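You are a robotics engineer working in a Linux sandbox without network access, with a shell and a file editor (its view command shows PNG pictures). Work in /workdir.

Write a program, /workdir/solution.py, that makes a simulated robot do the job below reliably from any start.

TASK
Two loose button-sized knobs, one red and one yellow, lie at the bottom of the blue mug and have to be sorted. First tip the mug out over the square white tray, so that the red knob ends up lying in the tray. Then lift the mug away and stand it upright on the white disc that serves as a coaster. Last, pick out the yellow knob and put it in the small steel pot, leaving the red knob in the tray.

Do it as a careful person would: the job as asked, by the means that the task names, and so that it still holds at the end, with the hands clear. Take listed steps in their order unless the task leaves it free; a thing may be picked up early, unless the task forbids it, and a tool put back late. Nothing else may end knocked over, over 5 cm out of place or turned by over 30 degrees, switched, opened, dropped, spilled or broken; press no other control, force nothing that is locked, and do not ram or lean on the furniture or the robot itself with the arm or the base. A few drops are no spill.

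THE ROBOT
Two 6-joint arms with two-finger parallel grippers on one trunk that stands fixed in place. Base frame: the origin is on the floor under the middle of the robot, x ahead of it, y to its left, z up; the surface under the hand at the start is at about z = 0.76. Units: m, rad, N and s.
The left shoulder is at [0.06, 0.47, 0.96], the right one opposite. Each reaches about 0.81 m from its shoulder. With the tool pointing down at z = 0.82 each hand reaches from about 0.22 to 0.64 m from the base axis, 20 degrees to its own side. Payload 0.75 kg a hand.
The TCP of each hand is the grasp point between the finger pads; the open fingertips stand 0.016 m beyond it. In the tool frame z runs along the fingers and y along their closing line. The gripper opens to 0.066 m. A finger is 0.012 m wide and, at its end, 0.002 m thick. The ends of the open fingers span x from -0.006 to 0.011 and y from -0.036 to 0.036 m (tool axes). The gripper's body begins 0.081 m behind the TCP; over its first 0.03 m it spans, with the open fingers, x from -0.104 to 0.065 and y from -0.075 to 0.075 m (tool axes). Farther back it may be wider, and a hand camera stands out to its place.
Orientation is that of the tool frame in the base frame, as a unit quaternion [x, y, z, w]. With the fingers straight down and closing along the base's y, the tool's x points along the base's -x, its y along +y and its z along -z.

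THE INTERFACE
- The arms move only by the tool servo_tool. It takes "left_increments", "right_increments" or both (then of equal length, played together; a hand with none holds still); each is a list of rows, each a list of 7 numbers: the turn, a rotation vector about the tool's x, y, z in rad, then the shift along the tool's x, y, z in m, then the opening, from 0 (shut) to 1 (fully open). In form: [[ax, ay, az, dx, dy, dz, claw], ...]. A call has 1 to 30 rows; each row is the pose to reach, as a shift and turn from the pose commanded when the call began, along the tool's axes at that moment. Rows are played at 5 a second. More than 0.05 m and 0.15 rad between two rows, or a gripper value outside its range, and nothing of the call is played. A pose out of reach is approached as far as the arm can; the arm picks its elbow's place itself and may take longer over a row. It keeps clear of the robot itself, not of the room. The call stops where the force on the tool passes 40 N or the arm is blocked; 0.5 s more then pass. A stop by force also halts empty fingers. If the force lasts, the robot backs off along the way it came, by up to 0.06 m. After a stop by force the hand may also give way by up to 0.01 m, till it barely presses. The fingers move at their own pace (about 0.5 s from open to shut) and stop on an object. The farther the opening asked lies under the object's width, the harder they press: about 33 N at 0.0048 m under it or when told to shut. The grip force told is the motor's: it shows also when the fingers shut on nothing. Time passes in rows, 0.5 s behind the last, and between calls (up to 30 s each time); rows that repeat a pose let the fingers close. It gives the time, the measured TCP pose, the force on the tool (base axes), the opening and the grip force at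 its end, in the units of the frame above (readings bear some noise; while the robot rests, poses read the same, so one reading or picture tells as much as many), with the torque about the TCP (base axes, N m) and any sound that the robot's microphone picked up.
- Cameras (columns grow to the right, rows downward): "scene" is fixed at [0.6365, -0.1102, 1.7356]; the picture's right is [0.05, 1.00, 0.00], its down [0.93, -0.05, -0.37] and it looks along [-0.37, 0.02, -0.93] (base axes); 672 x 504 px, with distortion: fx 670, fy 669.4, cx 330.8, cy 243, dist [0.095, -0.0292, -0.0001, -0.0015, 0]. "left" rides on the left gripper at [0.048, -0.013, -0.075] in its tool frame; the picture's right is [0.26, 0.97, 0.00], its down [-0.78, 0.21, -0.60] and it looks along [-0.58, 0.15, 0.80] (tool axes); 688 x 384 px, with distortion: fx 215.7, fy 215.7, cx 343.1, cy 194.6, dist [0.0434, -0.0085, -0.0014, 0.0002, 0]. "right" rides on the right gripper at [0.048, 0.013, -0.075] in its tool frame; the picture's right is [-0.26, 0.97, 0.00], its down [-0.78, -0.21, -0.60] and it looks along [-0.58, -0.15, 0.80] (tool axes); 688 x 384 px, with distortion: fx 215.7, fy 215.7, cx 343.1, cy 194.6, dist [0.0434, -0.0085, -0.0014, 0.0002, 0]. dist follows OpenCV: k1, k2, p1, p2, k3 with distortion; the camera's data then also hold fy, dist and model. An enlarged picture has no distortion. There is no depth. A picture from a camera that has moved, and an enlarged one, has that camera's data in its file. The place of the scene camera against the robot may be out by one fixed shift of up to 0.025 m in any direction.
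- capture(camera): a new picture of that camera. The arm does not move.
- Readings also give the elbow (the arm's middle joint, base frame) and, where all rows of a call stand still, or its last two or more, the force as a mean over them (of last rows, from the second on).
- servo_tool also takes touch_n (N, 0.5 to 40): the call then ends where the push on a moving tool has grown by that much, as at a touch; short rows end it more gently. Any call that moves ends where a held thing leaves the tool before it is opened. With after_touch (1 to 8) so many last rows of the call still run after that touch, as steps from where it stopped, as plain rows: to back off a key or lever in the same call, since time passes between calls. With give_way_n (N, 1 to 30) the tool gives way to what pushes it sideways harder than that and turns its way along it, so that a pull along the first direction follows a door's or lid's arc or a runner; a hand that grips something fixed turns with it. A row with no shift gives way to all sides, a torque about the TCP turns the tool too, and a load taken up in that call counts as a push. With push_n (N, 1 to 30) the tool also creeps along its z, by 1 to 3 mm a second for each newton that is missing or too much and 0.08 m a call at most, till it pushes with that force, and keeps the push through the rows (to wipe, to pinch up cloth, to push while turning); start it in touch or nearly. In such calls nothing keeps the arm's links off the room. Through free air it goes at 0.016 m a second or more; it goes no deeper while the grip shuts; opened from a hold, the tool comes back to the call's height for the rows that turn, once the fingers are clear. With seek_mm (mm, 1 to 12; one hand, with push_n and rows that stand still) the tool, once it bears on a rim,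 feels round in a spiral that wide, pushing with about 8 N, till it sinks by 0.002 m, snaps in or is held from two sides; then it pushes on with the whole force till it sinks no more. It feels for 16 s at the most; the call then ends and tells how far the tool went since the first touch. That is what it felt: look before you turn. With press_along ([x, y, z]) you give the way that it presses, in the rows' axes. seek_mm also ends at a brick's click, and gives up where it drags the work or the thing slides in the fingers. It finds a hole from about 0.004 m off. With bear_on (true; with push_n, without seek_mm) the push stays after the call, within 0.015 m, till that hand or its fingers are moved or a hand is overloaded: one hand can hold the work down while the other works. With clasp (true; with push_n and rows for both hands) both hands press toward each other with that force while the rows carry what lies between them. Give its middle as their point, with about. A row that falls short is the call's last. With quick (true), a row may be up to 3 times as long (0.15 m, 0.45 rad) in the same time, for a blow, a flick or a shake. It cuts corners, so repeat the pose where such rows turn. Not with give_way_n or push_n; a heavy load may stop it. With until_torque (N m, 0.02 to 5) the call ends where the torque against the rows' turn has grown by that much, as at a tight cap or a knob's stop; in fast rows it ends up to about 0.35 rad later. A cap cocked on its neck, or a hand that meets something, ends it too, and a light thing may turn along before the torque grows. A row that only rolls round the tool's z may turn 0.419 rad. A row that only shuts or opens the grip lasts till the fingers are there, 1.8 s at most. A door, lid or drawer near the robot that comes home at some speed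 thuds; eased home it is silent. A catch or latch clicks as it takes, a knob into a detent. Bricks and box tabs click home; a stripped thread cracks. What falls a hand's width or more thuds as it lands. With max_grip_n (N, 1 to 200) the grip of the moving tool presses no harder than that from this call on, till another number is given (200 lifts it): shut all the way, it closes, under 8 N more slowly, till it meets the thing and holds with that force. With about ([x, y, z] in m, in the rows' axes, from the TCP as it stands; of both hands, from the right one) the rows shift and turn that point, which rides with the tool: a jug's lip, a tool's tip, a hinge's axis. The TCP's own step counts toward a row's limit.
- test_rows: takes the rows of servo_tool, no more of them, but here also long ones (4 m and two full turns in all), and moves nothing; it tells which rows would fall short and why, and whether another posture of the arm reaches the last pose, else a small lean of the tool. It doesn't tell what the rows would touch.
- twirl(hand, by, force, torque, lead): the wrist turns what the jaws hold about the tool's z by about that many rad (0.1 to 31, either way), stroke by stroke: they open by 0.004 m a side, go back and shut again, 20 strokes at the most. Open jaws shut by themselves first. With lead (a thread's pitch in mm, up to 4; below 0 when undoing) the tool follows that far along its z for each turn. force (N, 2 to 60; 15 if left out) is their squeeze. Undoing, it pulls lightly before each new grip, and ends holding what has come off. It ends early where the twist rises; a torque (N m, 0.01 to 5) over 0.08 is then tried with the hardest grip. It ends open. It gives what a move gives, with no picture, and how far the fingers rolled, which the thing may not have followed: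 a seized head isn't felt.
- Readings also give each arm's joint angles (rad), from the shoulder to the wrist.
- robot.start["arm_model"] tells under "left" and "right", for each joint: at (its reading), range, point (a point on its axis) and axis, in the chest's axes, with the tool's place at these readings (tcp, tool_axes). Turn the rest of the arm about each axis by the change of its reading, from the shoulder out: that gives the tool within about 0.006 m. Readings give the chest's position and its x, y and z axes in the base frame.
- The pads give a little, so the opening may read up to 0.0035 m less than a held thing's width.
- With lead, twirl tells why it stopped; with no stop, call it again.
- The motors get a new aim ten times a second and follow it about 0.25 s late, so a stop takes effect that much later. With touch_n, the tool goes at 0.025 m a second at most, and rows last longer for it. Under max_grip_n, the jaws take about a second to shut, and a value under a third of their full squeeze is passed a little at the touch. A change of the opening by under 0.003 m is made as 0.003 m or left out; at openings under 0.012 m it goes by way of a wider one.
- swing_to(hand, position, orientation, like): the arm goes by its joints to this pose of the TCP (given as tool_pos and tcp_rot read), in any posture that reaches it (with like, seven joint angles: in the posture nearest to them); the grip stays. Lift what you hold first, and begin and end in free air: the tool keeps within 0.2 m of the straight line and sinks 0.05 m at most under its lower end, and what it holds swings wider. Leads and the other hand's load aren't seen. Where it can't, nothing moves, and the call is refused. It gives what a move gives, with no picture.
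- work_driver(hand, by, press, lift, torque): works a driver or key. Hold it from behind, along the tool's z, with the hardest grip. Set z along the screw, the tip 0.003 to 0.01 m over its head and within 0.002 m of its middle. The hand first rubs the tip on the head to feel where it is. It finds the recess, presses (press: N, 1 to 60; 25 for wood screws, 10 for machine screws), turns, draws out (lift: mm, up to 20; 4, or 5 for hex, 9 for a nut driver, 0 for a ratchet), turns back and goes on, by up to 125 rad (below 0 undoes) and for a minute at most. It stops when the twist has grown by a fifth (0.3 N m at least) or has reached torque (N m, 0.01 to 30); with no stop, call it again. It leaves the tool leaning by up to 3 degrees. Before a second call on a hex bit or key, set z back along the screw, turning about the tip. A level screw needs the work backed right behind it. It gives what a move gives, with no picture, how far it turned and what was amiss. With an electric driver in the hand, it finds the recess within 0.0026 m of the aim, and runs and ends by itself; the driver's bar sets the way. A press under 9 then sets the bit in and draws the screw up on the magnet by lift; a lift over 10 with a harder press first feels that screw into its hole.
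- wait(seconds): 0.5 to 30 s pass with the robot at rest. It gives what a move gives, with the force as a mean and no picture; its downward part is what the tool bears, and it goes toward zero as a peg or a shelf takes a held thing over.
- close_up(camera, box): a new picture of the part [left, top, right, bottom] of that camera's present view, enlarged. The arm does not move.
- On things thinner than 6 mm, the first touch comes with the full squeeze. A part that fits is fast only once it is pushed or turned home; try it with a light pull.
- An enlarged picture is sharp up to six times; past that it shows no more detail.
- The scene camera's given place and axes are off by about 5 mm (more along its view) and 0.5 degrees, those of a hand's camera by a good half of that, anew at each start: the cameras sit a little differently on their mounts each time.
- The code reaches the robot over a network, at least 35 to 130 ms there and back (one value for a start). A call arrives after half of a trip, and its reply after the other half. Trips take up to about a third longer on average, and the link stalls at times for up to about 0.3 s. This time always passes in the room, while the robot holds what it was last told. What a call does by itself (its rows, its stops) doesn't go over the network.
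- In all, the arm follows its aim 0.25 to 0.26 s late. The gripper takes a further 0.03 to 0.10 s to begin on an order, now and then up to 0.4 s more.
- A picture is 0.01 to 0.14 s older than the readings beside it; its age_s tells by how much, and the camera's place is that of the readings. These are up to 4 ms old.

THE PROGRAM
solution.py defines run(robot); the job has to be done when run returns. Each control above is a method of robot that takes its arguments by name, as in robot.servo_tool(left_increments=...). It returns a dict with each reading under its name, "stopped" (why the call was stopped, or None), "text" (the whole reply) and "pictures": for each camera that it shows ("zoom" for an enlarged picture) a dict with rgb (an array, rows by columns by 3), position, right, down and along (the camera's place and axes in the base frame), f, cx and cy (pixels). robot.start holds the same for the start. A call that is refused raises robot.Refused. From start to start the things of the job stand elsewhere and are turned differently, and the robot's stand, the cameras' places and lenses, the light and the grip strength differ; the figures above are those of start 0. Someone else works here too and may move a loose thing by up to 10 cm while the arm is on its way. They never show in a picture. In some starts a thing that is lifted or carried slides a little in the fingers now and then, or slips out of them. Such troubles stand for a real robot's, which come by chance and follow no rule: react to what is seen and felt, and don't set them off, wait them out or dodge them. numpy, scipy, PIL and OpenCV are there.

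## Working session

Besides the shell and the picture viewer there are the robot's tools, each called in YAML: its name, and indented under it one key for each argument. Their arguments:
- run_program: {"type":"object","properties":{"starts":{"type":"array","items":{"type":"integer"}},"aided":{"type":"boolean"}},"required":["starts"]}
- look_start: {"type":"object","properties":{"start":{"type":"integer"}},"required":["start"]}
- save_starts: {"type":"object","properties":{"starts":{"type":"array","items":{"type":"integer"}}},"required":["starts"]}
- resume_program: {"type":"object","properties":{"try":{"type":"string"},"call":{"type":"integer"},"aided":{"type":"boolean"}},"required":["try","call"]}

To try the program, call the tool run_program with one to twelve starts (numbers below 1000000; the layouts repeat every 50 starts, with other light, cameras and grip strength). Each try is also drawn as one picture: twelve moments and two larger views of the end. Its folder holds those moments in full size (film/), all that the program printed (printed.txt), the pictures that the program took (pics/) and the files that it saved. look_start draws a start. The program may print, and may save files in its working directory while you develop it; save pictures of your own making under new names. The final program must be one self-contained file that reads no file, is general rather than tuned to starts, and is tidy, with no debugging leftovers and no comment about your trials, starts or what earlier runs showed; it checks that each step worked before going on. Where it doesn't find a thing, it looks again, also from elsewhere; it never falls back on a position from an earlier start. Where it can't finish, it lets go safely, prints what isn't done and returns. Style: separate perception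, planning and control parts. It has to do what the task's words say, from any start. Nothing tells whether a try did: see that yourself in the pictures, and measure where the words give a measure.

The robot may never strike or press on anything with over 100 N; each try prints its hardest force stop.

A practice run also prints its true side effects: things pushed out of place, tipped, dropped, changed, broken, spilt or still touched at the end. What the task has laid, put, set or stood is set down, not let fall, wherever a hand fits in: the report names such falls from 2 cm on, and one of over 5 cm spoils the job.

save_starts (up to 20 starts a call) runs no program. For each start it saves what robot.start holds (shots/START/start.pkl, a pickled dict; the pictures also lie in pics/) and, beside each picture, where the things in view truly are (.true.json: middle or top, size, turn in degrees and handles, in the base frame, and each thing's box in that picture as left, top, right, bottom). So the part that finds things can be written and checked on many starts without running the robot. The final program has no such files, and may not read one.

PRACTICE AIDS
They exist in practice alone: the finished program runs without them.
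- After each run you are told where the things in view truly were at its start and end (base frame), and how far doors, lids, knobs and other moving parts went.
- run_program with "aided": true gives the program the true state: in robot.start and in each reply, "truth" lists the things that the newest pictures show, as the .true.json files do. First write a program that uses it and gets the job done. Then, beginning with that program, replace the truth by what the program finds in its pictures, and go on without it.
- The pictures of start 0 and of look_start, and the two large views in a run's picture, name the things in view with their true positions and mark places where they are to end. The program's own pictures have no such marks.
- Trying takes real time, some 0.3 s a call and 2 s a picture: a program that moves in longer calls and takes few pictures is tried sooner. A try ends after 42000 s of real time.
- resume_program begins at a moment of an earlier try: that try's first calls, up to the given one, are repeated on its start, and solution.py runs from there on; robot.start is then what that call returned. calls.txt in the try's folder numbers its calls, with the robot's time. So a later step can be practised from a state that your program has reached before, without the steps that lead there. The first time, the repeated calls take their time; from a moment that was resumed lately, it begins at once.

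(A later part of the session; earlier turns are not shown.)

```bash
cd /workdir; cat dev/src/d_control.py dev/src/e_job.py; cat dev/wrap.py
```

```text
# ======================================================================================
# Control: the hands and the cameras
# ======================================================================================

def reading_of(reply, side):
    tool = pose(Rotation.from_quat(reply[side + "_tcp_rot"]).as_matrix(), reply[side + "_tool_pos"])
    return Reading(side, np.delete(reply[side + "_joint angles"], 2), tool, reply[side + "_width"])


class Hand:
    """One arm. Its methods take true poses and make up for the sag and friction of the soft joints."""

    def __init__(self, robot, world, side):
        self.robot, self.world, self.side = robot, world, side
        self.reading = reading_of(robot.start, side)
        self.aim = self.reading.tool
        self.opening = 1.0
        # The way each joint last moved, and what it has lagged beyond the expected drag.
        self.sense, self.trim = np.zeros(6), np.zeros(6)
        # The points of what it holds, in the tool's frame, and whether that is heavy.
        self.load, self.laden = None, False

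    @property
    def tool(self):
        return self.world.true_tool(self.side, self.reading.joints)

    @property
    def points(self):
        return hand_points(self.reading.width, self.load)

    def bodies(self):
        """The arm's parts, each as points round a convex body."""
        elbow, wrist, _ = arm_chain(self.side, self.reading.joints)
        ball = lattice(np.full(3, -0.04), np.full(3, 0.04), 0.08)
        parts = [finger_points(self.reading.width), *HAND_PARTS]
        return ([apply(self.tool, part + 0.008 * unit(part - part.mean(axis=0))) for part in parts]
                + [np.vstack([a + ball, b + ball]) for a, b in ((SHOULDER[self.side], elbow), (elbow, wrist))])

    def command_for(self, joints):
        """What the arm has to be told so that it comes to rest at these readings."""
        _, wrist, tool = arm_chain(self.side, joints)
        lever = np.hypot(*((wrist + tool[:3, 3]) / 2 - SHOULDER[self.side])[:2]) * (1 + 0.2 * self.laden)
        sag = np.array([0, -0.053 * lever, -0.0066 * (1 + self.laden), 0, 0, 0])
        friction = np.array([0.001, 0.04 * lever, 0.008, 0.002, 0.003, 0.002])
        return tool_at(self.side, joints + sag + friction * self.sense + self.trim)

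    def play(self, aims, **options):
        """Send poses, as the arm reads them, to the robot. Tells whether it went all the way."""
        for first in range(0, len(aims), 30):
            steps = [inverse(self.aim) @ aim for aim in aims[first:first + 30]]
            rows = [[*turn_vector(step[:3, :3]).tolist(), *step[:3, 3].tolist(), self.opening] for step in steps]
            reply = self.robot.servo_tool(**{self.side + "_increments": rows}, **options)
            self.reading, self.aim = reading_of(reply, self.side), self.aim @ steps[-1]
            if reply["stopped"] or "out of reach" in reply["text"]:
                self.aim, self.trim = self.reading.tool, np.zeros(6)
                return False
        return True

    def follow(self, path, step=0.03, angle=0.14):
        """Move along straight lines through true poses, by at most `step` and `angle` a row."""
        joints = turning_point = self.reading.joints
        aims, last = [self.aim], self.tool
        for goal in path:
            for tool in between(last, goal, step, angle):
                joints = self.world.joints_for(self.side, tool, joints)
                if joints is None:
                    return False
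                moves = np.abs(joints - turning_point) > 0.003
                self.sense = np.where(moves, np.sign(joints - turning_point), self.sense)
                turning_point = np.where(moves, joints, turning_point)
                aims += between(aims[-1], self.command_for(joints), 0.045, 0.145)
            last = goal
        return self.play(aims[1:] + aims[-1:])

    def settle(self, goal, within, tries=5):
        """Correct what lag is left till the tool is at the goal. For free air only."""
        for _ in range(tries):
            error = twist_between(self.tool, goal)
            if np.linalg.norm(error[3:]) < within and np.linalg.norm(error[:3]) < 0.03:
                return True
            joints = self.world.joints_for(self.side, goal, self.reading.joints)
            if joints is None:
                return False
            self.trim = (self.trim + 0.6 * (joints - self.reading.joints)).clip(-0.025, 0.025)
            if not self.follow([goal]):
                return False
        return np.linalg.norm((self.tool - goal)[:3, 3]) < within + 0.004

    def relax(self):
        """Stop pressing on whatever the hand has met."""
        self.sense = np.zeros(6)
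        aim = self.command_for(self.reading.joints)
        self.play(between(self.aim, aim, 0.045, 0.145))

    def grip(self, width):
        """Open or shut the fingers to a width; returns the width they come to."""
        self.opening = float(np.clip(width / FULL_OPENING, 0, 1))
        self.play([self.aim] * 3)
        return self.reading.width


class Cameras:
    """Takes pictures and blanks out the arms in them."""

    def __init__(self, robot, world, hands):
        self.robot, self.world, self.hands = robot, world, hands

    def view(self, name, box=None):
        if box is None:
            picture = self.robot.capture(camera=name)["pictures"][name]
        else:
            picture = self.robot.close_up(camera=name, box=box)["pictures"]["zoom"]
        view = View(picture, self.hands[name].reading if name in self.hands else None)
        camera = self.world.camera(view)
        for side, hand in self.hands.items():
            for body in ([] if side == name else hand.bodies()) + ([] if hand.load is None else [apply(hand.tool, hand.load)]):
                view.hide(body, camera)
        return view

    def look(self, name, *wanted):
        """Update the world from a new picture; returns the names of what it showed."""
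        return self.world.observe(self.view(name), wanted)


# ======================================================================================
# The job
# ======================================================================================

class Job:
    """The steps of the job. Each looks before it acts and checks what came of it."""

    def __init__(self, robot):
        self.robot, self.world = robot, World()
        self.hands = {side: Hand(robot, self.world, side) for side in SHOULDER}
        self.left, self.right = self.hands["left"], self.hands["right"]
        self.cameras = Cameras(robot, self.world, self.hands)

    # ---- moving and looking ----

    @staticmethod
    def lookout(side, x=0.23, y=0.32, z=1.17, lean=0.2, inward=0.3):
        """A pose high on a hand's own side, from which its camera overlooks the table."""
        sign = np.sign(SHOULDER[side][1])
        return pose(pointing(-sign * inward, lean), [x, sign * y, z])

    def travel(self, hand, goal):
        path = transit(Room(self.world), hand.side, hand.tool, goal, hand.points, 0.025)
        return path is not None and hand.follow(path, step=0.04)

    def park(self, hand):
        hand.opening = 1.0
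        return self.travel(hand, self.lookout(hand.side))

    def survey(self):
        """Find all four things, from as many places as it takes."""
        for hand in self.hands.values():
            hand.follow([self.lookout(hand.side)], step=0.04)
        for place in (None, (0.26, 0.2, 1.12, 0.15, 0.0), (0.3, 0.36, 1.08, 0.0, 0.6), (0.22, 0.25, 1.2, 0.35, -0.2)):
            for name in ("scene", "right", "left"):
                if place and name in self.hands:
                    self.hands[name].follow([self.lookout(name, *place)], step=0.04)
                self.cameras.look(name, *(set(OUTLINES) - self.world.known))
            if place and self.world.known == set(OUTLINES):
                self.world.widen_free_span()
                return
        raise Failure("not found: " + ", ".join(sorted(set(OUTLINES) - self.world.known)))

    def locate(self, hand, name, distance=0.3):
        """Bring a thing before a hand's camera, looking from elsewhere if it isn't where it was."""
        needed = {name, "handle"} if name == "mug" else {name}
        for attempt in range(6):
            target = self.world.place(name) + 0.04 * Z
            options = list(vantages(self.world, hand.side, target, distance + 0.04 * attempt))
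            if options and self.travel(hand, options[attempt % len(options)]) and needed <= self.cameras.look(hand.side, name):
                if np.hypot(*(self.world.place(name) - target)[:2]) < 0.04:
                    return
            elif not any(name in self.cameras.look(other, name) for other in ("scene", *self.hands) if other != hand.side):
                continue
        raise Failure("the %s can't be found" % name)

    # ---- the mug ----

    def take_mug(self, hand, suits=None):
        """Pinch the mug's wall and lift it a little. Returns the pinch's azimuth and the tool in the mug's frame."""
        for _ in range(4):
            hand.opening = 1.0
            self.locate(hand, "mug")
            self.world.widen_free_span()
            room = Room(self.world, without=["mug"])
            options = (option for option in plan_rim_grips(room, hand.side) if suits is None or suits(room, *option))
            azimuth, grip = next(options, (None, None))
            if grip is None:
                raise Failure("the mug can't be reached")
            planned = self.world.thing("mug")
            if not self.close_in(hand, grip, planned):
                continue
            tool = self.world.thing("mug") @ grip
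            hand.follow([tool], step=0.012)
            hand.settle(tool, 0.003, tries=2)
            if 0.002 < hand.grip(0) < 0.009:
                self.world.known.discard("mug")
                hand.load, hand.laden = apply(inverse(grip), MUG_POINTS), True
                hand.follow([backed(tool, 0.03)], step=0.008)
                if hand.reading.width > 0.002:
                    return azimuth, grip
            self.let_go(hand, tool @ inverse(grip))
        raise Failure("the mug can't be gripped")

    def close_in(self, hand, grip, planned):
        """Come down to just over the mug's rim, watching that it stays where it was."""
        hand.opening = RIM_OPENING / FULL_OPENING
        for height in (0.075, 0.05):
            goal = backed(self.world.thing("mug") @ grip, height)
            if not ((self.travel(hand, goal) if height > 0.06 else hand.follow([goal])) and hand.settle(goal, 0.004)):
                return False
            seen = self.cameras.look(hand.side)
            shift = twist_between(planned, self.world.thing("mug"))
            if "mug" not in seen and height < 0.06 or np.linalg.norm(shift[3:]) > 0.02 or abs(shift[2]) > 0.3:
                return False
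        goal = backed(self.world.thing("mug") @ grip, 0.05)
        return hand.follow([goal]) and hand.settle(goal, 0.0025)

    def let_go(self, hand, mug):
        """Open the fingers and rise out of the mug, which is taken to stand at the given pose."""
        hand.grip(RIM_OPENING)
        hand.load, hand.laden = None, False
        self.world.levels["mug"] = Room(self.world).level(mug[:3, 3])
        self.world.assume("mug", [*mug[:2, 3], bearing(mug[:3, 0])], [0.006, 0.006, 0.15])
        hand.follow([backed(hand.tool, 0.065)], step=0.015)

    def stand_mug(self, hand, grip, spot):
        """Carry the mug low to a spot and set it down there."""
        way = plan_set_down(Room(self.world), hand.side, hand.tool, grip, spot)
        if way is None:
            raise Failure("there is no way to set the mug down")
        path, tool = way
        hand.follow(path, step=0.02, angle=0.1)
        hand.settle(path[-1], 0.003)
        hand.follow([backed(tool, 0.01)], step=0.007)
        hand.follow([backed(tool, -0.008)], step=0.004)
        hand.relax()
        self.let_go(hand, hand.tool @ inverse(grip))

    def bring_mug(self):
        """The right hand passes the mug to where the left can reach it."""
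        _, grip = self.take_mug(self.right)
        for name in ("scene", "left"):
            self.cameras.look(name, "tray")
        self.stand_mug(self.right, grip, plan_handover(Room(self.world))[0])
        self.park(self.right)

    def tip_mug(self):
        hand, steepest = self.left, np.radians(120)

        def suits(room, azimuth, grip):
            return plan_tipping(room, hand.side, backed(self.world.thing("mug") @ grip, 0.03), azimuth, grip, steepest)

        azimuth, grip = self.take_mug(hand, suits)
        lining_up, tilting, beyond = plan_tipping(Room(self.world), hand.side, hand.tool, azimuth, grip, steepest)
        hand.follow(lining_up, step=0.02, angle=0.1)
        hand.follow(tilting, step=0.02, angle=0.08)
        hand.settle(tilting[-1], 0.004)
        hand.follow(beyond[:8], angle=0.012)
        hand.follow(beyond[8:], angle=0.03)
        self.robot.wait(seconds=1.0)
        hand.follow([shifted(tool, 0.015 * Z) for tool in (tilting + beyond)[::-1]], step=0.02, angle=0.08)
        return grip


"""dev-only logging wrapper round the robot and the job"""
import sys,pickle,builtins,time,traceback,functools; sys.path.insert(0,'/workdir/dev')
import whole
from whole import *
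from t_world import truths,err
np.set_printoptions(precision=3,suppress=True,linewidth=200)
def log(*a):
    with open('log.txt','a') as f: builtins.print(*a,file=f)
class Spy:
    def __init__(s,robot): s.r=robot;s.start=robot.start;s.n=0;s.t=0;s.truth=None;s.Refused=robot.Refused
    def __getattr__(s,name):
        f=getattr(s.r,name)
        def call(**k):
            r=f(**k);s.n+=1;s.t=r.get('time',s.t)
            if name in('capture','close_up'): s.truth=r.get('truth')
            else:
                extra=[l[:230] for l in r['text'].split('\n') if not l.startswith(('left_','right_','chest','time','right joints allow','left joints allow','stops so far'))]
                if extra or r['stopped']: log('   !! #%d t=%.1f'%(s.n,s.t),r['stopped'],extra)
            return r
        return call
def brief(truth):
    o=''
    for t in truth or []:
        if 'centre' in t and t['name'] in('mug','spare knob'): o+=' | %s %.3f %.3f %.3f t%d y%d'%(t['name'][-4:],*t['centre'],t['tilt'],t['yaw'])
    return o
def instrument(robot,keep=False):
    spy=Spy(robot);views=[]
    def wrapm(cls,name,after):
        f=getattr(cls,name)
        @functools.wraps(f)
        def g(self,*a,**k):
            t0=time.process_time()
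            if cls is whole.Job: log('> %s #%d t=%.1f'%(name,spy.n,spy.t),*[getattr(x,'side',x) for x in a if isinstance(x,(str,whole.Hand))])
            r=f(self,*a,**k)
            if after: after(self,a,k,r,time.process_time()-t0)
            return r
        setattr(cls,name,g)
    for n,f in list(vars(whole.Job).items()):
        if callable(f) and not isinstance(f,staticmethod) and not n.startswith('_') and n not in('travel',): wrapm(whole.Job,n,None)
    def moved(h,goal,tag,r):
        e=twist_between(goal,h.tool)
        log('   %s %s #%d %s at'%(h.side[0],tag,spy.n,'' if r else 'FAILED'),goal[:3,3],'err',(e[3:]*1e3).round(1),'%.1f°'%np.degrees(np.linalg.norm(e[:3])),'q',h.reading.joints.round(1),'w %.1f'%(h.reading.width*1e3))
    depth=[0];st=whole.Hand.settle
    def settle(h,goal,*a,**k):
        depth[0]+=1;n=spy.n;r=st(h,goal,*a,**k);depth[0]-=1
        if spy.n>n: moved(h,goal,'settle x%d'%(spy.n-n),r)
        return r
    whole.Hand.settle=settle
    wrapm(whole.Hand,'follow',lambda h,a,k,r,dt: depth[0] or moved(h,a[0][-1],'follow',r))
    wrapm(whole.Hand,'grip',lambda h,a,k,r,dt: log('   grip %.3f -> %.4f'%(a[0],r)))
    def looked(W,a,k,r,dt):
        v=a[0];log('   look #%d'%spy.n,v.reading.side if v.reading else 'scene',list(a[1]) if len(a)>1 else '','->',','.join(sorted(r)),'|',err(W,truths(spy.truth or [])),brief(spy.truth))
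    wrapm(whole.World,'observe',looked)
    return spy
```

```bash
cd /workdir; ls runs/013_start3 runs/013_start3/pics; cut -c1-220 runs/013_start3/log.txt; cat dev/t_world.py; cat dev/mont.py
```

```text
runs/013_start3:
calls.txt
film
film.png
log.txt
pics
printed.txt
solution.py

runs/013_start3/pics:
000_left.json
000_left.png
000_right.json
000_right.png
000_scene.json
000_scene.png
003_scene.json
003_scene.png
004_right.json
004_right.png
005_left.json
005_left.png
006_scene.json
006_scene.png
008_right.json
008_right.png
010_left.json
010_left.png
013_left.json
013_left.png
017_right.json
017_right.png
020_right.json
020_right.png
022_right.json
022_right.png
031_scene.json
031_scene.png
032_left.json
032_left.png
046_left.json
046_left.png
047_scene.json
047_scene.png
048_right.json
048_right.png
050_left.json
050_left.png
051_scene.json
051_scene.png
053_left.json
053_left.png
054_scene.json
054_scene.png
055_right.json
055_right.png
058_left.json
058_left.png
059_scene.json
059_scene.png
060_right.json
060_right.png
063_left.json
063_left.png
064_scene.json
064_scene.png
065_right.json
065_right.png
068_left.json
068_left.png
069_scene.json
069_scene.png
070_right.json
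070_right.png
> survey #0 t=0.0
   l follow #1  at [0.23 0.32 1.17] err [-2.7  2.3  4.8] 1.4° q [ 0.8 -0.5  1.7 -0.1  1.8  0.5] w 66.0
   r follow #2  at [ 0.23 -0.32  1.17] err [-2.3 -1.8  3.6] 0.9° q [ 0.8 -0.5  1.7 -0.1  1.8  0.5] w 66.0
   look #3 scene ['tray', 'mug', 'pot', 'disc'] -> disc,handle,mug,pot,tray |  tray  15.6   7.7  -0.2° disc  17.4   6.2 pot  16.7   7.7 mug  12.2   8.3  -0.8°  | mug 0.444 -0.315 0.807 t0 y145 | knob 0.468 -0.331 0.775 t
   look #4 right [] -> disc,handle,mug,pot,tray |  tray   5.4  -1.5  -0.4° disc   8.2  -2.7 pot   7.1  -1.3 mug   3.1   0.2  -1.0°  | mug 0.444 -0.315 0.807 t0 y145 | knob 0.468 -0.331 0.775 t0 y145 | knob 0.450 -0.319 0
   look #5 left [] -> disc,handle,mug,pot,tray |  tray   7.0   1.5  -0.3° disc   9.0  -0.2 pot   8.1   0.8 mug   3.9   2.0  -0.9°  | mug 0.444 -0.315 0.807 t0 y145 | knob 0.468 -0.331 0.775 t0 y145 | knob 0.450 -0.319 0.
   look #6 scene [] -> disc,handle,mug,pot,tray |  tray   6.7   1.3  -0.2° disc   8.4  -0.3 pot   7.8   1.2 mug   3.6   2.1  -0.8°  | mug 0.444 -0.315 0.807 t0 y145 | knob 0.468 -0.331 0.775 t0 y145 | knob 0.450 -0.319 0
   r follow #7  at [ 0.26 -0.2   1.12] err [ 1.  -0.6  7.4] 1.0° q [ 1.  -0.1  1.5 -0.1  1.7  1. ] w 66.0
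   look #8 right [] -> disc,mug,tray |  tray   5.9  -0.3  -0.3° disc   7.7  -0.9 pot   7.2  -0.1 mug   3.3   0.4  -0.9°  | mug 0.444 -0.315 0.807 t0 y145 | knob 0.468 -0.331 0.775 t0 y145 | knob 0.450 -0.319 0.775 t0 y14
   l follow #9  at [0.26 0.2  1.12] err [-1.1  4.2  8.3] 1.5° q [ 1.  -0.1  1.5 -0.1  1.7  1. ] w 66.0
   look #10 left [] -> disc,mug,pot,tray |  tray   6.6   0.2  -0.2° disc   8.4  -0.9 pot   7.8  -0.6 mug   4.3  -0.1  -0.6°  | mug 0.444 -0.315 0.807 t0 y145 | knob 0.468 -0.331 0.775 t0 y145 | knob 0.450 -0.319 0.775 t0
> locate #10 t=11.8 left pot
   l follow #11  at [0.293 0.128 1.018] err [-0.9  0.6 10. ] 1.6° q [1.  0.3 1.3 0.  1.7 0. ] w 66.0
   look #12 left ['pot'] -> disc,handle,mug,pot,tray |  tray   8.2  -0.7  -0.3° disc  10.3  -2.0 pot   9.1  -1.6 mug   5.1  -1.9  -0.6°  | mug 0.444 -0.315 0.807 t0 y145 | knob 0.468 -0.331 0.775 t0 y145 | knob 0.450 -0.
> park #12 t=16.2 left
   l follow #13  at [0.23 0.32 1.17] err [-1.2  1.8  3.9] 1.4° q [ 0.8 -0.5  1.7 -0.1  1.8  0.5] w 66.0
> bring_mug #13 t=20.1
> take_mug #13 t=20.1 right
> locate #13 t=20.1 right mug
   r follow #14  at [ 0.485 -0.32   1.018] err [1.1 0.8 6. ] 1.0° q [0.3 0.4 1.1 0.  1.7 0. ] w 66.0
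   look #15 right ['mug'] -> handle,mug,tray |  tray   6.4  -2.1  -0.5° disc   8.8  -2.8 pot   7.6  -2.3 mug   2.7  -1.6  -0.9°  | mug 0.444 -0.315 0.807 t0 y145 | knob 0.468 -0.331 0.775 t0 y145 | knob 0.450 -0.319 0.77
> close_in #15 t=23.9 right
   r follow #16  at [ 0.468 -0.364  0.91 ] err [1.4 1.1 5.7] 0.8° q [0.3 0.3 1.7 0.  1.1 0.1] w 34.1
   r settle x1 #17  at [ 0.468 -0.364  0.91 ] err [0.4 0.5 1.7] 0.5° q [0.3 0.3 1.7 0.  1.1 0.1] w 34.1
   look #18 right [] -> handle,mug |  tray   5.6  -2.1  -0.6° disc   8.4  -2.9 pot   7.1  -2.3 mug   1.3  -1.9  -1.2°  | mug 0.444 -0.315 0.807 t0 y145 | knob 0.468 -0.331 0.775 t0 y145 | knob 0.450 -0.319 0.775 t0 y145
   r follow #19  at [ 0.466 -0.364  0.885] err [1.  0.9 3.3] 0.4° q [0.3 0.3 1.7 0.  1.1 0.1] w 34.1
   look #20 right [] -> handle,mug |  tray   5.6  -2.1  -0.6° disc   8.4  -3.0 pot   7.0  -2.3 mug   1.6  -2.0  -0.9°  | mug 0.444 -0.315 0.807 t0 y145 | knob 0.468 -0.331 0.775 t0 y145 | knob 0.450 -0.319 0.775 t0 y145
   r follow #21  at [ 0.467 -0.364  0.885] err [0.5 1.  2.2] 0.6° q [0.3 0.3 1.7 0.  1.1 0.1] w 34.1
   r settle x1 #22  at [ 0.467 -0.364  0.885] err [-1.2  0.6 -0.7] 0.4° q [0.3 0.3 1.7 0.  1.1 0.1] w 34.1
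   r follow #23  at [ 0.467 -0.364  0.835] err [1.1 1.1 3. ] 0.2° q [0.3 0.4 1.8 0.  0.9 0.1] w 34.1
   r settle x1 #24  at [ 0.467 -0.364  0.835] err [0.3 0.9 0.5] 0.2° q [0.3 0.4 1.8 0.  0.9 0.1] w 34.1
   grip 0.000 -> 0.0052
   r follow #26  at [ 0.467 -0.364  0.865] err [ 2.6 -0.2  0.5] 0.3° q [0.3 0.4 1.8 0.  1.  0.1] w 4.9
   look #27 scene ['tray'] -> disc,pot,tray |  tray   5.6  -1.9  -0.4° disc   8.1  -3.5 pot   7.2  -1.7  | mug 0.445 -0.316 0.836 t2 y147 | knob 0.469 -0.333 0.804 t2 y147 | knob 0.451 -0.321 0.804 t2 y147
   look #28 left ['tray'] -> disc,pot,tray |  tray   5.9  -1.6  -0.4° disc   8.3  -3.3 pot   7.4  -1.5  | mug 0.445 -0.316 0.836 t2 y147 | knob 0.469 -0.333 0.804 t2 y147 | knob 0.451 -0.321 0.804 t2 y147
> stand_mug #28 t=36.7 right
   r follow #30  at [ 0.33  -0.047  0.868] err [ 3.8 -1.1 -0.5] 0.7° q [ 1.   0.6  1.3 -0.   1.2  1. ] w 4.9
   r settle x1 #31  at [ 0.33  -0.047  0.868] err [ 0.9 -0.5  1.6] 0.4° q [1.  0.6 1.3 0.  1.2 1. ] w 4.9
   r follow #32  at [ 0.33  -0.047  0.848] err [ 1.6  0.6 -0.4] 0.3° q [1.  0.6 1.4 0.  1.1 1. ] w 4.9
   r follow #33  at [ 0.33  -0.047  0.83 ] err [ 3.7  3.3 10.4] 1.1° q [1.  0.6 1.4 0.  1.1 1. ] w 4.9
> let_go #34 t=50.9 right
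   grip 0.034 -> 0.0341
   r follow #36  at [ 0.333 -0.044  0.906] err [0.9 0.2 0.3] 0.3° q [1.  0.6 1.3 0.  1.3 1. ] w 34.1
> park #36 t=54.0 right
   r follow #37  at [ 0.23 -0.32  1.17] err [-1.8  1.3 -0.8] 0.3° q [ 0.8 -0.5  1.7 -0.1  1.8  0.5] w 66.0
> tip_mug #37 t=59.0
> take_mug #37 t=59.0 left
> locate #37 t=59.0 left mug
   l follow #38  at [0.318 0.023 1.02 ] err [ 0.2 -0.8 10.9] 1.6° q [1.  0.5 1.  0.  1.6 0. ] w 66.0
   look #39 left ['mug'] -> tray |  tray   5.8  -2.1  -0.3° disc   8.0  -3.5 pot   7.2  -1.8 mug   7.3   0.7  -3.9°  | mug 0.313 0.006 0.811 t0 y139 | knob 0.335 -0.013 0.779 t0 y139 | knob 0.319 0.001 0.779 t0 y139
   look #40 scene ['mug'] -> disc,pot,tray |  tray   5.5  -1.9  -0.3° disc   7.9  -3.6 pot   7.4  -1.8 mug   7.3   0.7  -3.9°  | mug 0.313 0.006 0.811 t0 y139 | knob 0.335 -0.013 0.779 t0 y139 | knob 0.319 0.001 0.779 t0
   look #41 right ['mug'] -> handle,mug,pot,tray |  tray   6.5  -2.6  -0.5° disc   8.4  -4.2 pot   7.6  -2.6 mug   6.5   1.5  -0.3°  | mug 0.313 0.006 0.811 t0 y139 | knob 0.335 -0.013 0.779 t0 y139 | knob 0.319 0.001 0.
   l follow #42  at [0.292 0.01  1.058] err [-0.6  0.9 11.9] 1.3° q [ 1.1  0.5  0.8 -0.   1.8  0.8] w 66.0
   look #43 left ['mug'] -> disc,pot,tray |  tray   6.1  -2.6  -0.4° disc   8.6  -3.1 pot   7.8  -2.8 mug   6.5   1.6  -0.4°  | mug 0.313 0.006 0.811 t0 y139 | knob 0.335 -0.013 0.779 t0 y139 | knob 0.319 0.001 0.779 t0 
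   look #44 scene ['mug'] -> disc,handle,mug,pot,tray |  tray   6.2  -2.4  -0.3° disc   8.4  -3.8 pot   7.9  -2.3 mug   5.3  -2.4  -1.0°  | mug 0.313 0.006 0.811 t0 y139 | knob 0.335 -0.013 0.779 t0 y139 | knob 0.319 0.0
   l follow #45  at [0.214 0.035 1.073] err [-2.   1.3 10.1] 1.2° q [ 1.3  0.2  1.3 -0.3  1.5  1.1] w 66.0
   look #46 left ['mug'] -> disc,pot,tray |  tray   5.9  -2.3  -0.3° disc   8.7  -3.3 pot   7.8  -2.6 mug   5.3  -2.3  -1.0°  | mug 0.313 0.006 0.811 t0 y139 | knob 0.335 -0.013 0.779 t0 y139 | knob 0.319 0.001 0.779 t0 
   look #47 scene ['mug'] -> disc,pot,tray |  tray   6.0  -2.3  -0.3° disc   8.3  -3.7 pot   7.5  -2.3 mug   5.2  -2.3  -1.0°  | mug 0.313 0.006 0.811 t0 y139 | knob 0.335 -0.013 0.779 t0 y139 | knob 0.319 0.001 0.779 t0
   look #48 right ['mug'] -> handle,mug,pot,tray |  tray   6.4  -2.5  -0.4° disc   8.4  -3.7 pot   7.7  -2.4 mug   6.1   0.9  -0.7°  | mug 0.313 0.006 0.811 t0 y139 | knob 0.335 -0.013 0.779 t0 y139 | knob 0.319 0.001 0.
   l follow #49  at [0.36  0.14  1.108] err [-2.2  1.6 11.1] 1.5° q [ 0.7  0.2  1.2  0.3  1.6 -1. ] w 66.0
   look #50 left ['mug'] -> tray |  tray   6.3  -2.6  -0.4° disc   8.4  -3.7 pot   7.6  -2.4 mug   6.1   0.9  -0.7°  | mug 0.313 0.006 0.811 t0 y139 | knob 0.335 -0.013 0.779 t0 y139 | knob 0.319 0.001 0.779 t0 y139
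   look #51 scene ['mug'] -> disc,pot,tray |  tray   6.2  -2.3  -0.3° disc   8.3  -3.8 pot   7.4  -2.5 mug   6.1   0.8  -0.7°  | mug 0.313 0.006 0.811 t0 y139 | knob 0.335 -0.013 0.779 t0 y139 | knob 0.319 0.001 0.779 t0
   look #52 right ['mug'] -> handle,mug,pot,tray |  tray   6.5  -2.5  -0.4° disc   8.4  -3.8 pot   7.5  -2.5 mug   6.3   1.3  -0.6°  | mug 0.313 0.006 0.811 t0 y139 | knob 0.335 -0.013 0.779 t0 y139 | knob 0.319 0.001 0.
   l follow #53  at [0.101 0.079 1.09 ] err [-1.6  1.   6.8] 1.3° q [ 1.7 -0.   1.6 -0.6  1.5  1.5] w 66.0
   look #54 left ['mug'] -> disc,pot,tray |  tray   5.8  -1.9  -0.2° disc   8.7  -3.4 pot   7.0  -2.6 mug   5.9   1.6  -0.6°  | mug 0.313 0.006 0.811 t0 y139 | knob 0.335 -0.013 0.779 t0 y139 | knob 0.319 0.001 0.779 t0 
   look #55 scene ['mug'] -> disc,pot,tray |  tray   6.0  -1.9  -0.2° disc   8.0  -3.5 pot   7.2  -2.1 mug   5.9   1.6  -0.5°  | mug 0.313 0.006 0.811 t0 y139 | knob 0.335 -0.013 0.779 t0 y139 | knob 0.319 0.001 0.779 t0
   look #56 right ['mug'] -> handle,mug,pot,tray |  tray   6.2  -2.0  -0.3° disc   8.1  -3.5 pot   7.1  -2.1 mug   5.9   2.0  -0.5°  | mug 0.313 0.006 0.811 t0 y139 | knob 0.335 -0.013 0.779 t0 y139 | knob 0.319 0.001 0.
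   l follow #57  at [0.382 0.267 1.117] err [-3.2  2.8  8.3] 1.3° q [ 0.2 -0.   1.5  0.6  1.6 -1.4] w 66.0
   look #58 left ['mug'] -> pot,tray |  tray   6.1  -2.0  -0.4° disc   8.2  -3.6 pot   7.4  -2.3 mug   5.9   2.0  -0.5°  | mug 0.313 0.006 0.811 t0 y139 | knob 0.335 -0.013 0.779 t0 y139 | knob 0.319 0.001 0.779 t0 y139
   look #59 scene ['mug'] -> disc,pot,tray |  tray   6.2  -2.0  -0.3° disc   8.1  -3.6 pot   7.4  -2.1 mug   5.9   2.0  -0.5°  | mug 0.313 0.006 0.811 t0 y139 | knob 0.335 -0.013 0.779 t0 y139 | knob 0.319 0.001 0.779 t0
   look #60 right ['mug'] -> handle,mug,pot,tray |  tray   6.4  -2.1  -0.3° disc   8.1  -3.6 pot   7.4  -2.2 mug   6.0   1.9  -0.4°  | mug 0.313 0.006 0.811 t0 y139 | knob 0.335 -0.013 0.779 t0 y139 | knob 0.319 0.001 0.
Traceback (most recent call last):
  File "solution.py", line 9, in run
    grip=J.tip_mug()
  File "/workdir/dev/wrap.py", line 34, in g
    r=f(self,*a,**k)
  File "/workdir/dev/whole.py", line 1162, in tip_mug
    azimuth, grip = self.take_mug(hand, suits)
                    ~~~~~~~~~~~~~^^^^^^^^^^^^^
  File "/workdir/dev/wrap.py", line 34, in g
    r=f(self,*a,**k)
  File "/workdir/dev/whole.py", line 1091, in take_mug
    self.locate(hand, "mug")
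    ~~~~~~~~~~~^^^^^^^^^^^^^
  File "/workdir/dev/wrap.py", line 34, in g
    r=f(self,*a,**k)
  File "/workdir/dev/whole.py", line 1083, in locate
    raise Failure("the %s can't be found" % name)
whole.Failure: the mug can't be found

import sys,pickle,time; sys.path.insert(0,'/workdir/dev')
from whole import *
np.set_printoptions(precision=4,suppress=True,linewidth=200)
def reading(w,side):
    return Reading(side,np.delete(w[side+'_joint angles'],2),pose(Rotation.from_quat(w[side+'_tcp_rot']).as_matrix(),w[side+'_tool_pos']),w[side+'_width'])
def truths(tr):
    o={}
    for t in tr:
        if 'centre' not in t: continue
        n={'mug':'mug','badge tub':'tray','blank disc':'disc','cleaning pot':'pot'}.get(t['name'])
        if n:
            c=np.array(t['centre'][:2]);y=np.radians(t['yaw'])
            if n=='mug': c=c-0.019*heading(y)[:2]
            o[n]=np.r_[c,y]
    return o
def draw(W,v,seen):
    im=np.ascontiguousarray((v.rgb*(0.6+0.4*v.clear[...,None])).astype(np.uint8));cam=W.camera(v)
    for n in W.known:
        o=placed(W.outline(n,cam,W.state),W.thing(n))
        for p in v.project(o.points,cam):
            if np.abs(p).max()<3000: cv2.circle(im,tuple(int(a) for a in p*16),16,(0,255,0) if n in seen else (255,0,0),-1,cv2.LINE_AA,4)
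    return im
def err(W,T):
    s=''
    for n in('tray','disc','pot','mug'):
        if n in W.known and n in T:
            e=W.state[W.slots[n]]-T[n];a=wrap(e[2]) if n=='mug' else wrap(4*e[2])/4 if n=='tray' else 0
            s+=' %s %5.1f %5.1f'%(n,e[0]*1e3,e[1]*1e3)+(' %5.1f°'%np.degrees(a) if n in('mug','tray') else '')
    return s
if __name__=='__main__':
  for d in sys.argv[1:]:
    log=pickle.load(open(d+'/log.pkl','rb'));T={}
    for s,w,c in log: T={**truths(c['truth']),**T}
    W=World();ims=[];print(d)
    for s,w,c in log:
        t0=time.time();v=View(c['pictures'][s],None if s=='scene' else reading(w,s))
        seen=W.observe(v,[n for n in OUTLINES if n not in W.known])
        print('  %5s %.1fs %-28s'%(s,time.time()-t0,','.join(sorted(seen))),err(W,T))
        ims.append(cv2.resize(draw(W,v,seen),(688,440)))
    while len(ims)%3: ims.append(ims[0]*0)
    cv2.imwrite('/tmp/w_%s.png'%d.split('/')[-1],np.vstack([np.hstack(ims[i:i+3]) for i in range(0,len(ims),3)])[...,::-1])
import sys
from PIL import Image
out=sys.argv[1];cols=int(sys.argv[2]);sc=float(sys.argv[3]);fs=sys.argv[4:]
ims=[Image.open(f).convert('RGB') for f in fs];ims=[i.resize((int(i.width*sc),int(i.height*sc)),Image.LANCZOS) for i in ims]
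w=max(i.width for i in ims);h=max(i.height for i in ims)
m=Image.new('RGB',(w*cols,h*((len(ims)+cols-1)//cols)))
for k,i in enumerate(ims): m.paste(i,(w*(k%cols),h*(k//cols)))
m.save(out)
```

```bash
cd /workdir; P=runs/013_start3/pics; python3 dev/mont.py /tmp/m.png 2 1.0 $P/046_left.png $P/050_left.png $P/053_left.png $P/047_scene.png; cat $P/046_left.json; head -c 1500 runs/013_start3/calls.txt
```

```text
{"position": [0.2787, 0.0722, 1.0972], "right": [0.664, 0.746, -0.0515], "down": [0.5975, -0.4878, 0.6364], "along": [0.4497, -0.4533, -0.7696], "f": 215.7, "cx": 343.1, "cy": 194.6, "fy": 215.7, "dist": [0.0434, -0.0085, -0.0014, 0.0002, 0], "model": "radial", "age_s": 0.087}1 2.8 s servo_tool
2 4.3 s servo_tool
3 4.4 s capture
4 6.9 s capture
5 7.7 s capture
6 8.3 s capture
7 10.0 s servo_tool
8 10.0 s capture
9 11.8 s servo_tool
10 11.9 s capture
11 16.2 s servo_tool
12 16.2 s capture
13 20.1 s servo_tool
14 23.9 s servo_tool
15 23.9 s capture
16 26.5 s servo_tool
17 27.5 s servo_tool
18 27.5 s capture
19 28.7 s servo_tool
20 28.7 s capture
21 29.9 s servo_tool
22 30.8 s servo_tool
23 32.6 s servo_tool
24 33.6 s servo_tool
25 35.1 s servo_tool
26 36.7 s servo_tool
27 36.7 s capture
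28 36.9 s capture
29 43.9 s servo_tool
30 45.8 s servo_tool
31 46.8 s servo_tool
32 48.4 s servo_tool
33 50.1 s servo_tool
34 50.9 s servo_tool
35 52.2 s servo_tool
36 54.0 s servo_tool
37 59.0 s servo_tool
38 63.6 s servo_tool
39 63.6 s capture
40 64.7 s capture
41 65.5 s capture
42 68.3 s servo_tool
43 68.4 s capture
44 69.6 s capture
45 72.4 s servo_tool
46 72.4 s capture
47 73.6 s capture
48 74.3 s capture
49 78.8 s servo_tool
50 78.8 s capture
51 79.9 s capture
52 80.6 s capture
53 85.7 s servo_tool
54 85.7 s capture
55 86.8 s capture
56 87.5 s capture
57 93.4 s servo_tool
58 93.4 s capture
59 94.5 s capture
60 95.3 s capture
```

View /tmp/m.png

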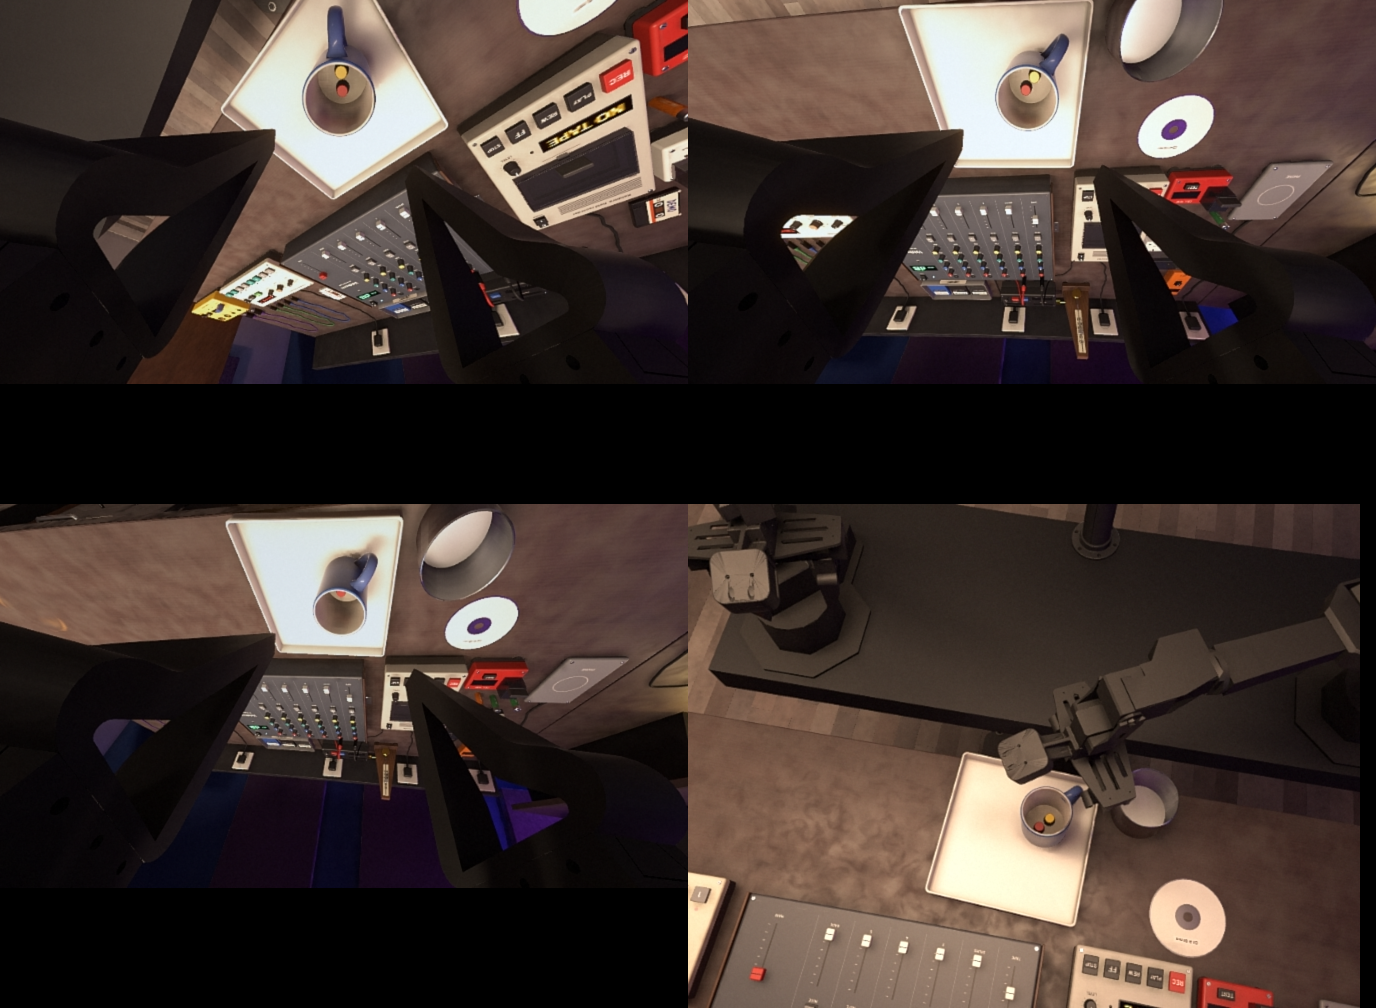

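```bash
cd /workdir; python3 -c "
from PIL import Image
P='runs/013_start3/pics/'
a=Image.open(P+'046_left.png').crop((280,0,400,150)).resize((600,750),Image.BICUBIC)
b=Image.open(P+'053_left.png').crop((290,20,410,170)).resize((600,750),Image.BICUBIC)
m=Image.new('RGB',(1200,750));m.paste(a,(0,0));m.paste(b,(600,0));m.save('/tmp/m.png')"
```

```text
(no output)
```

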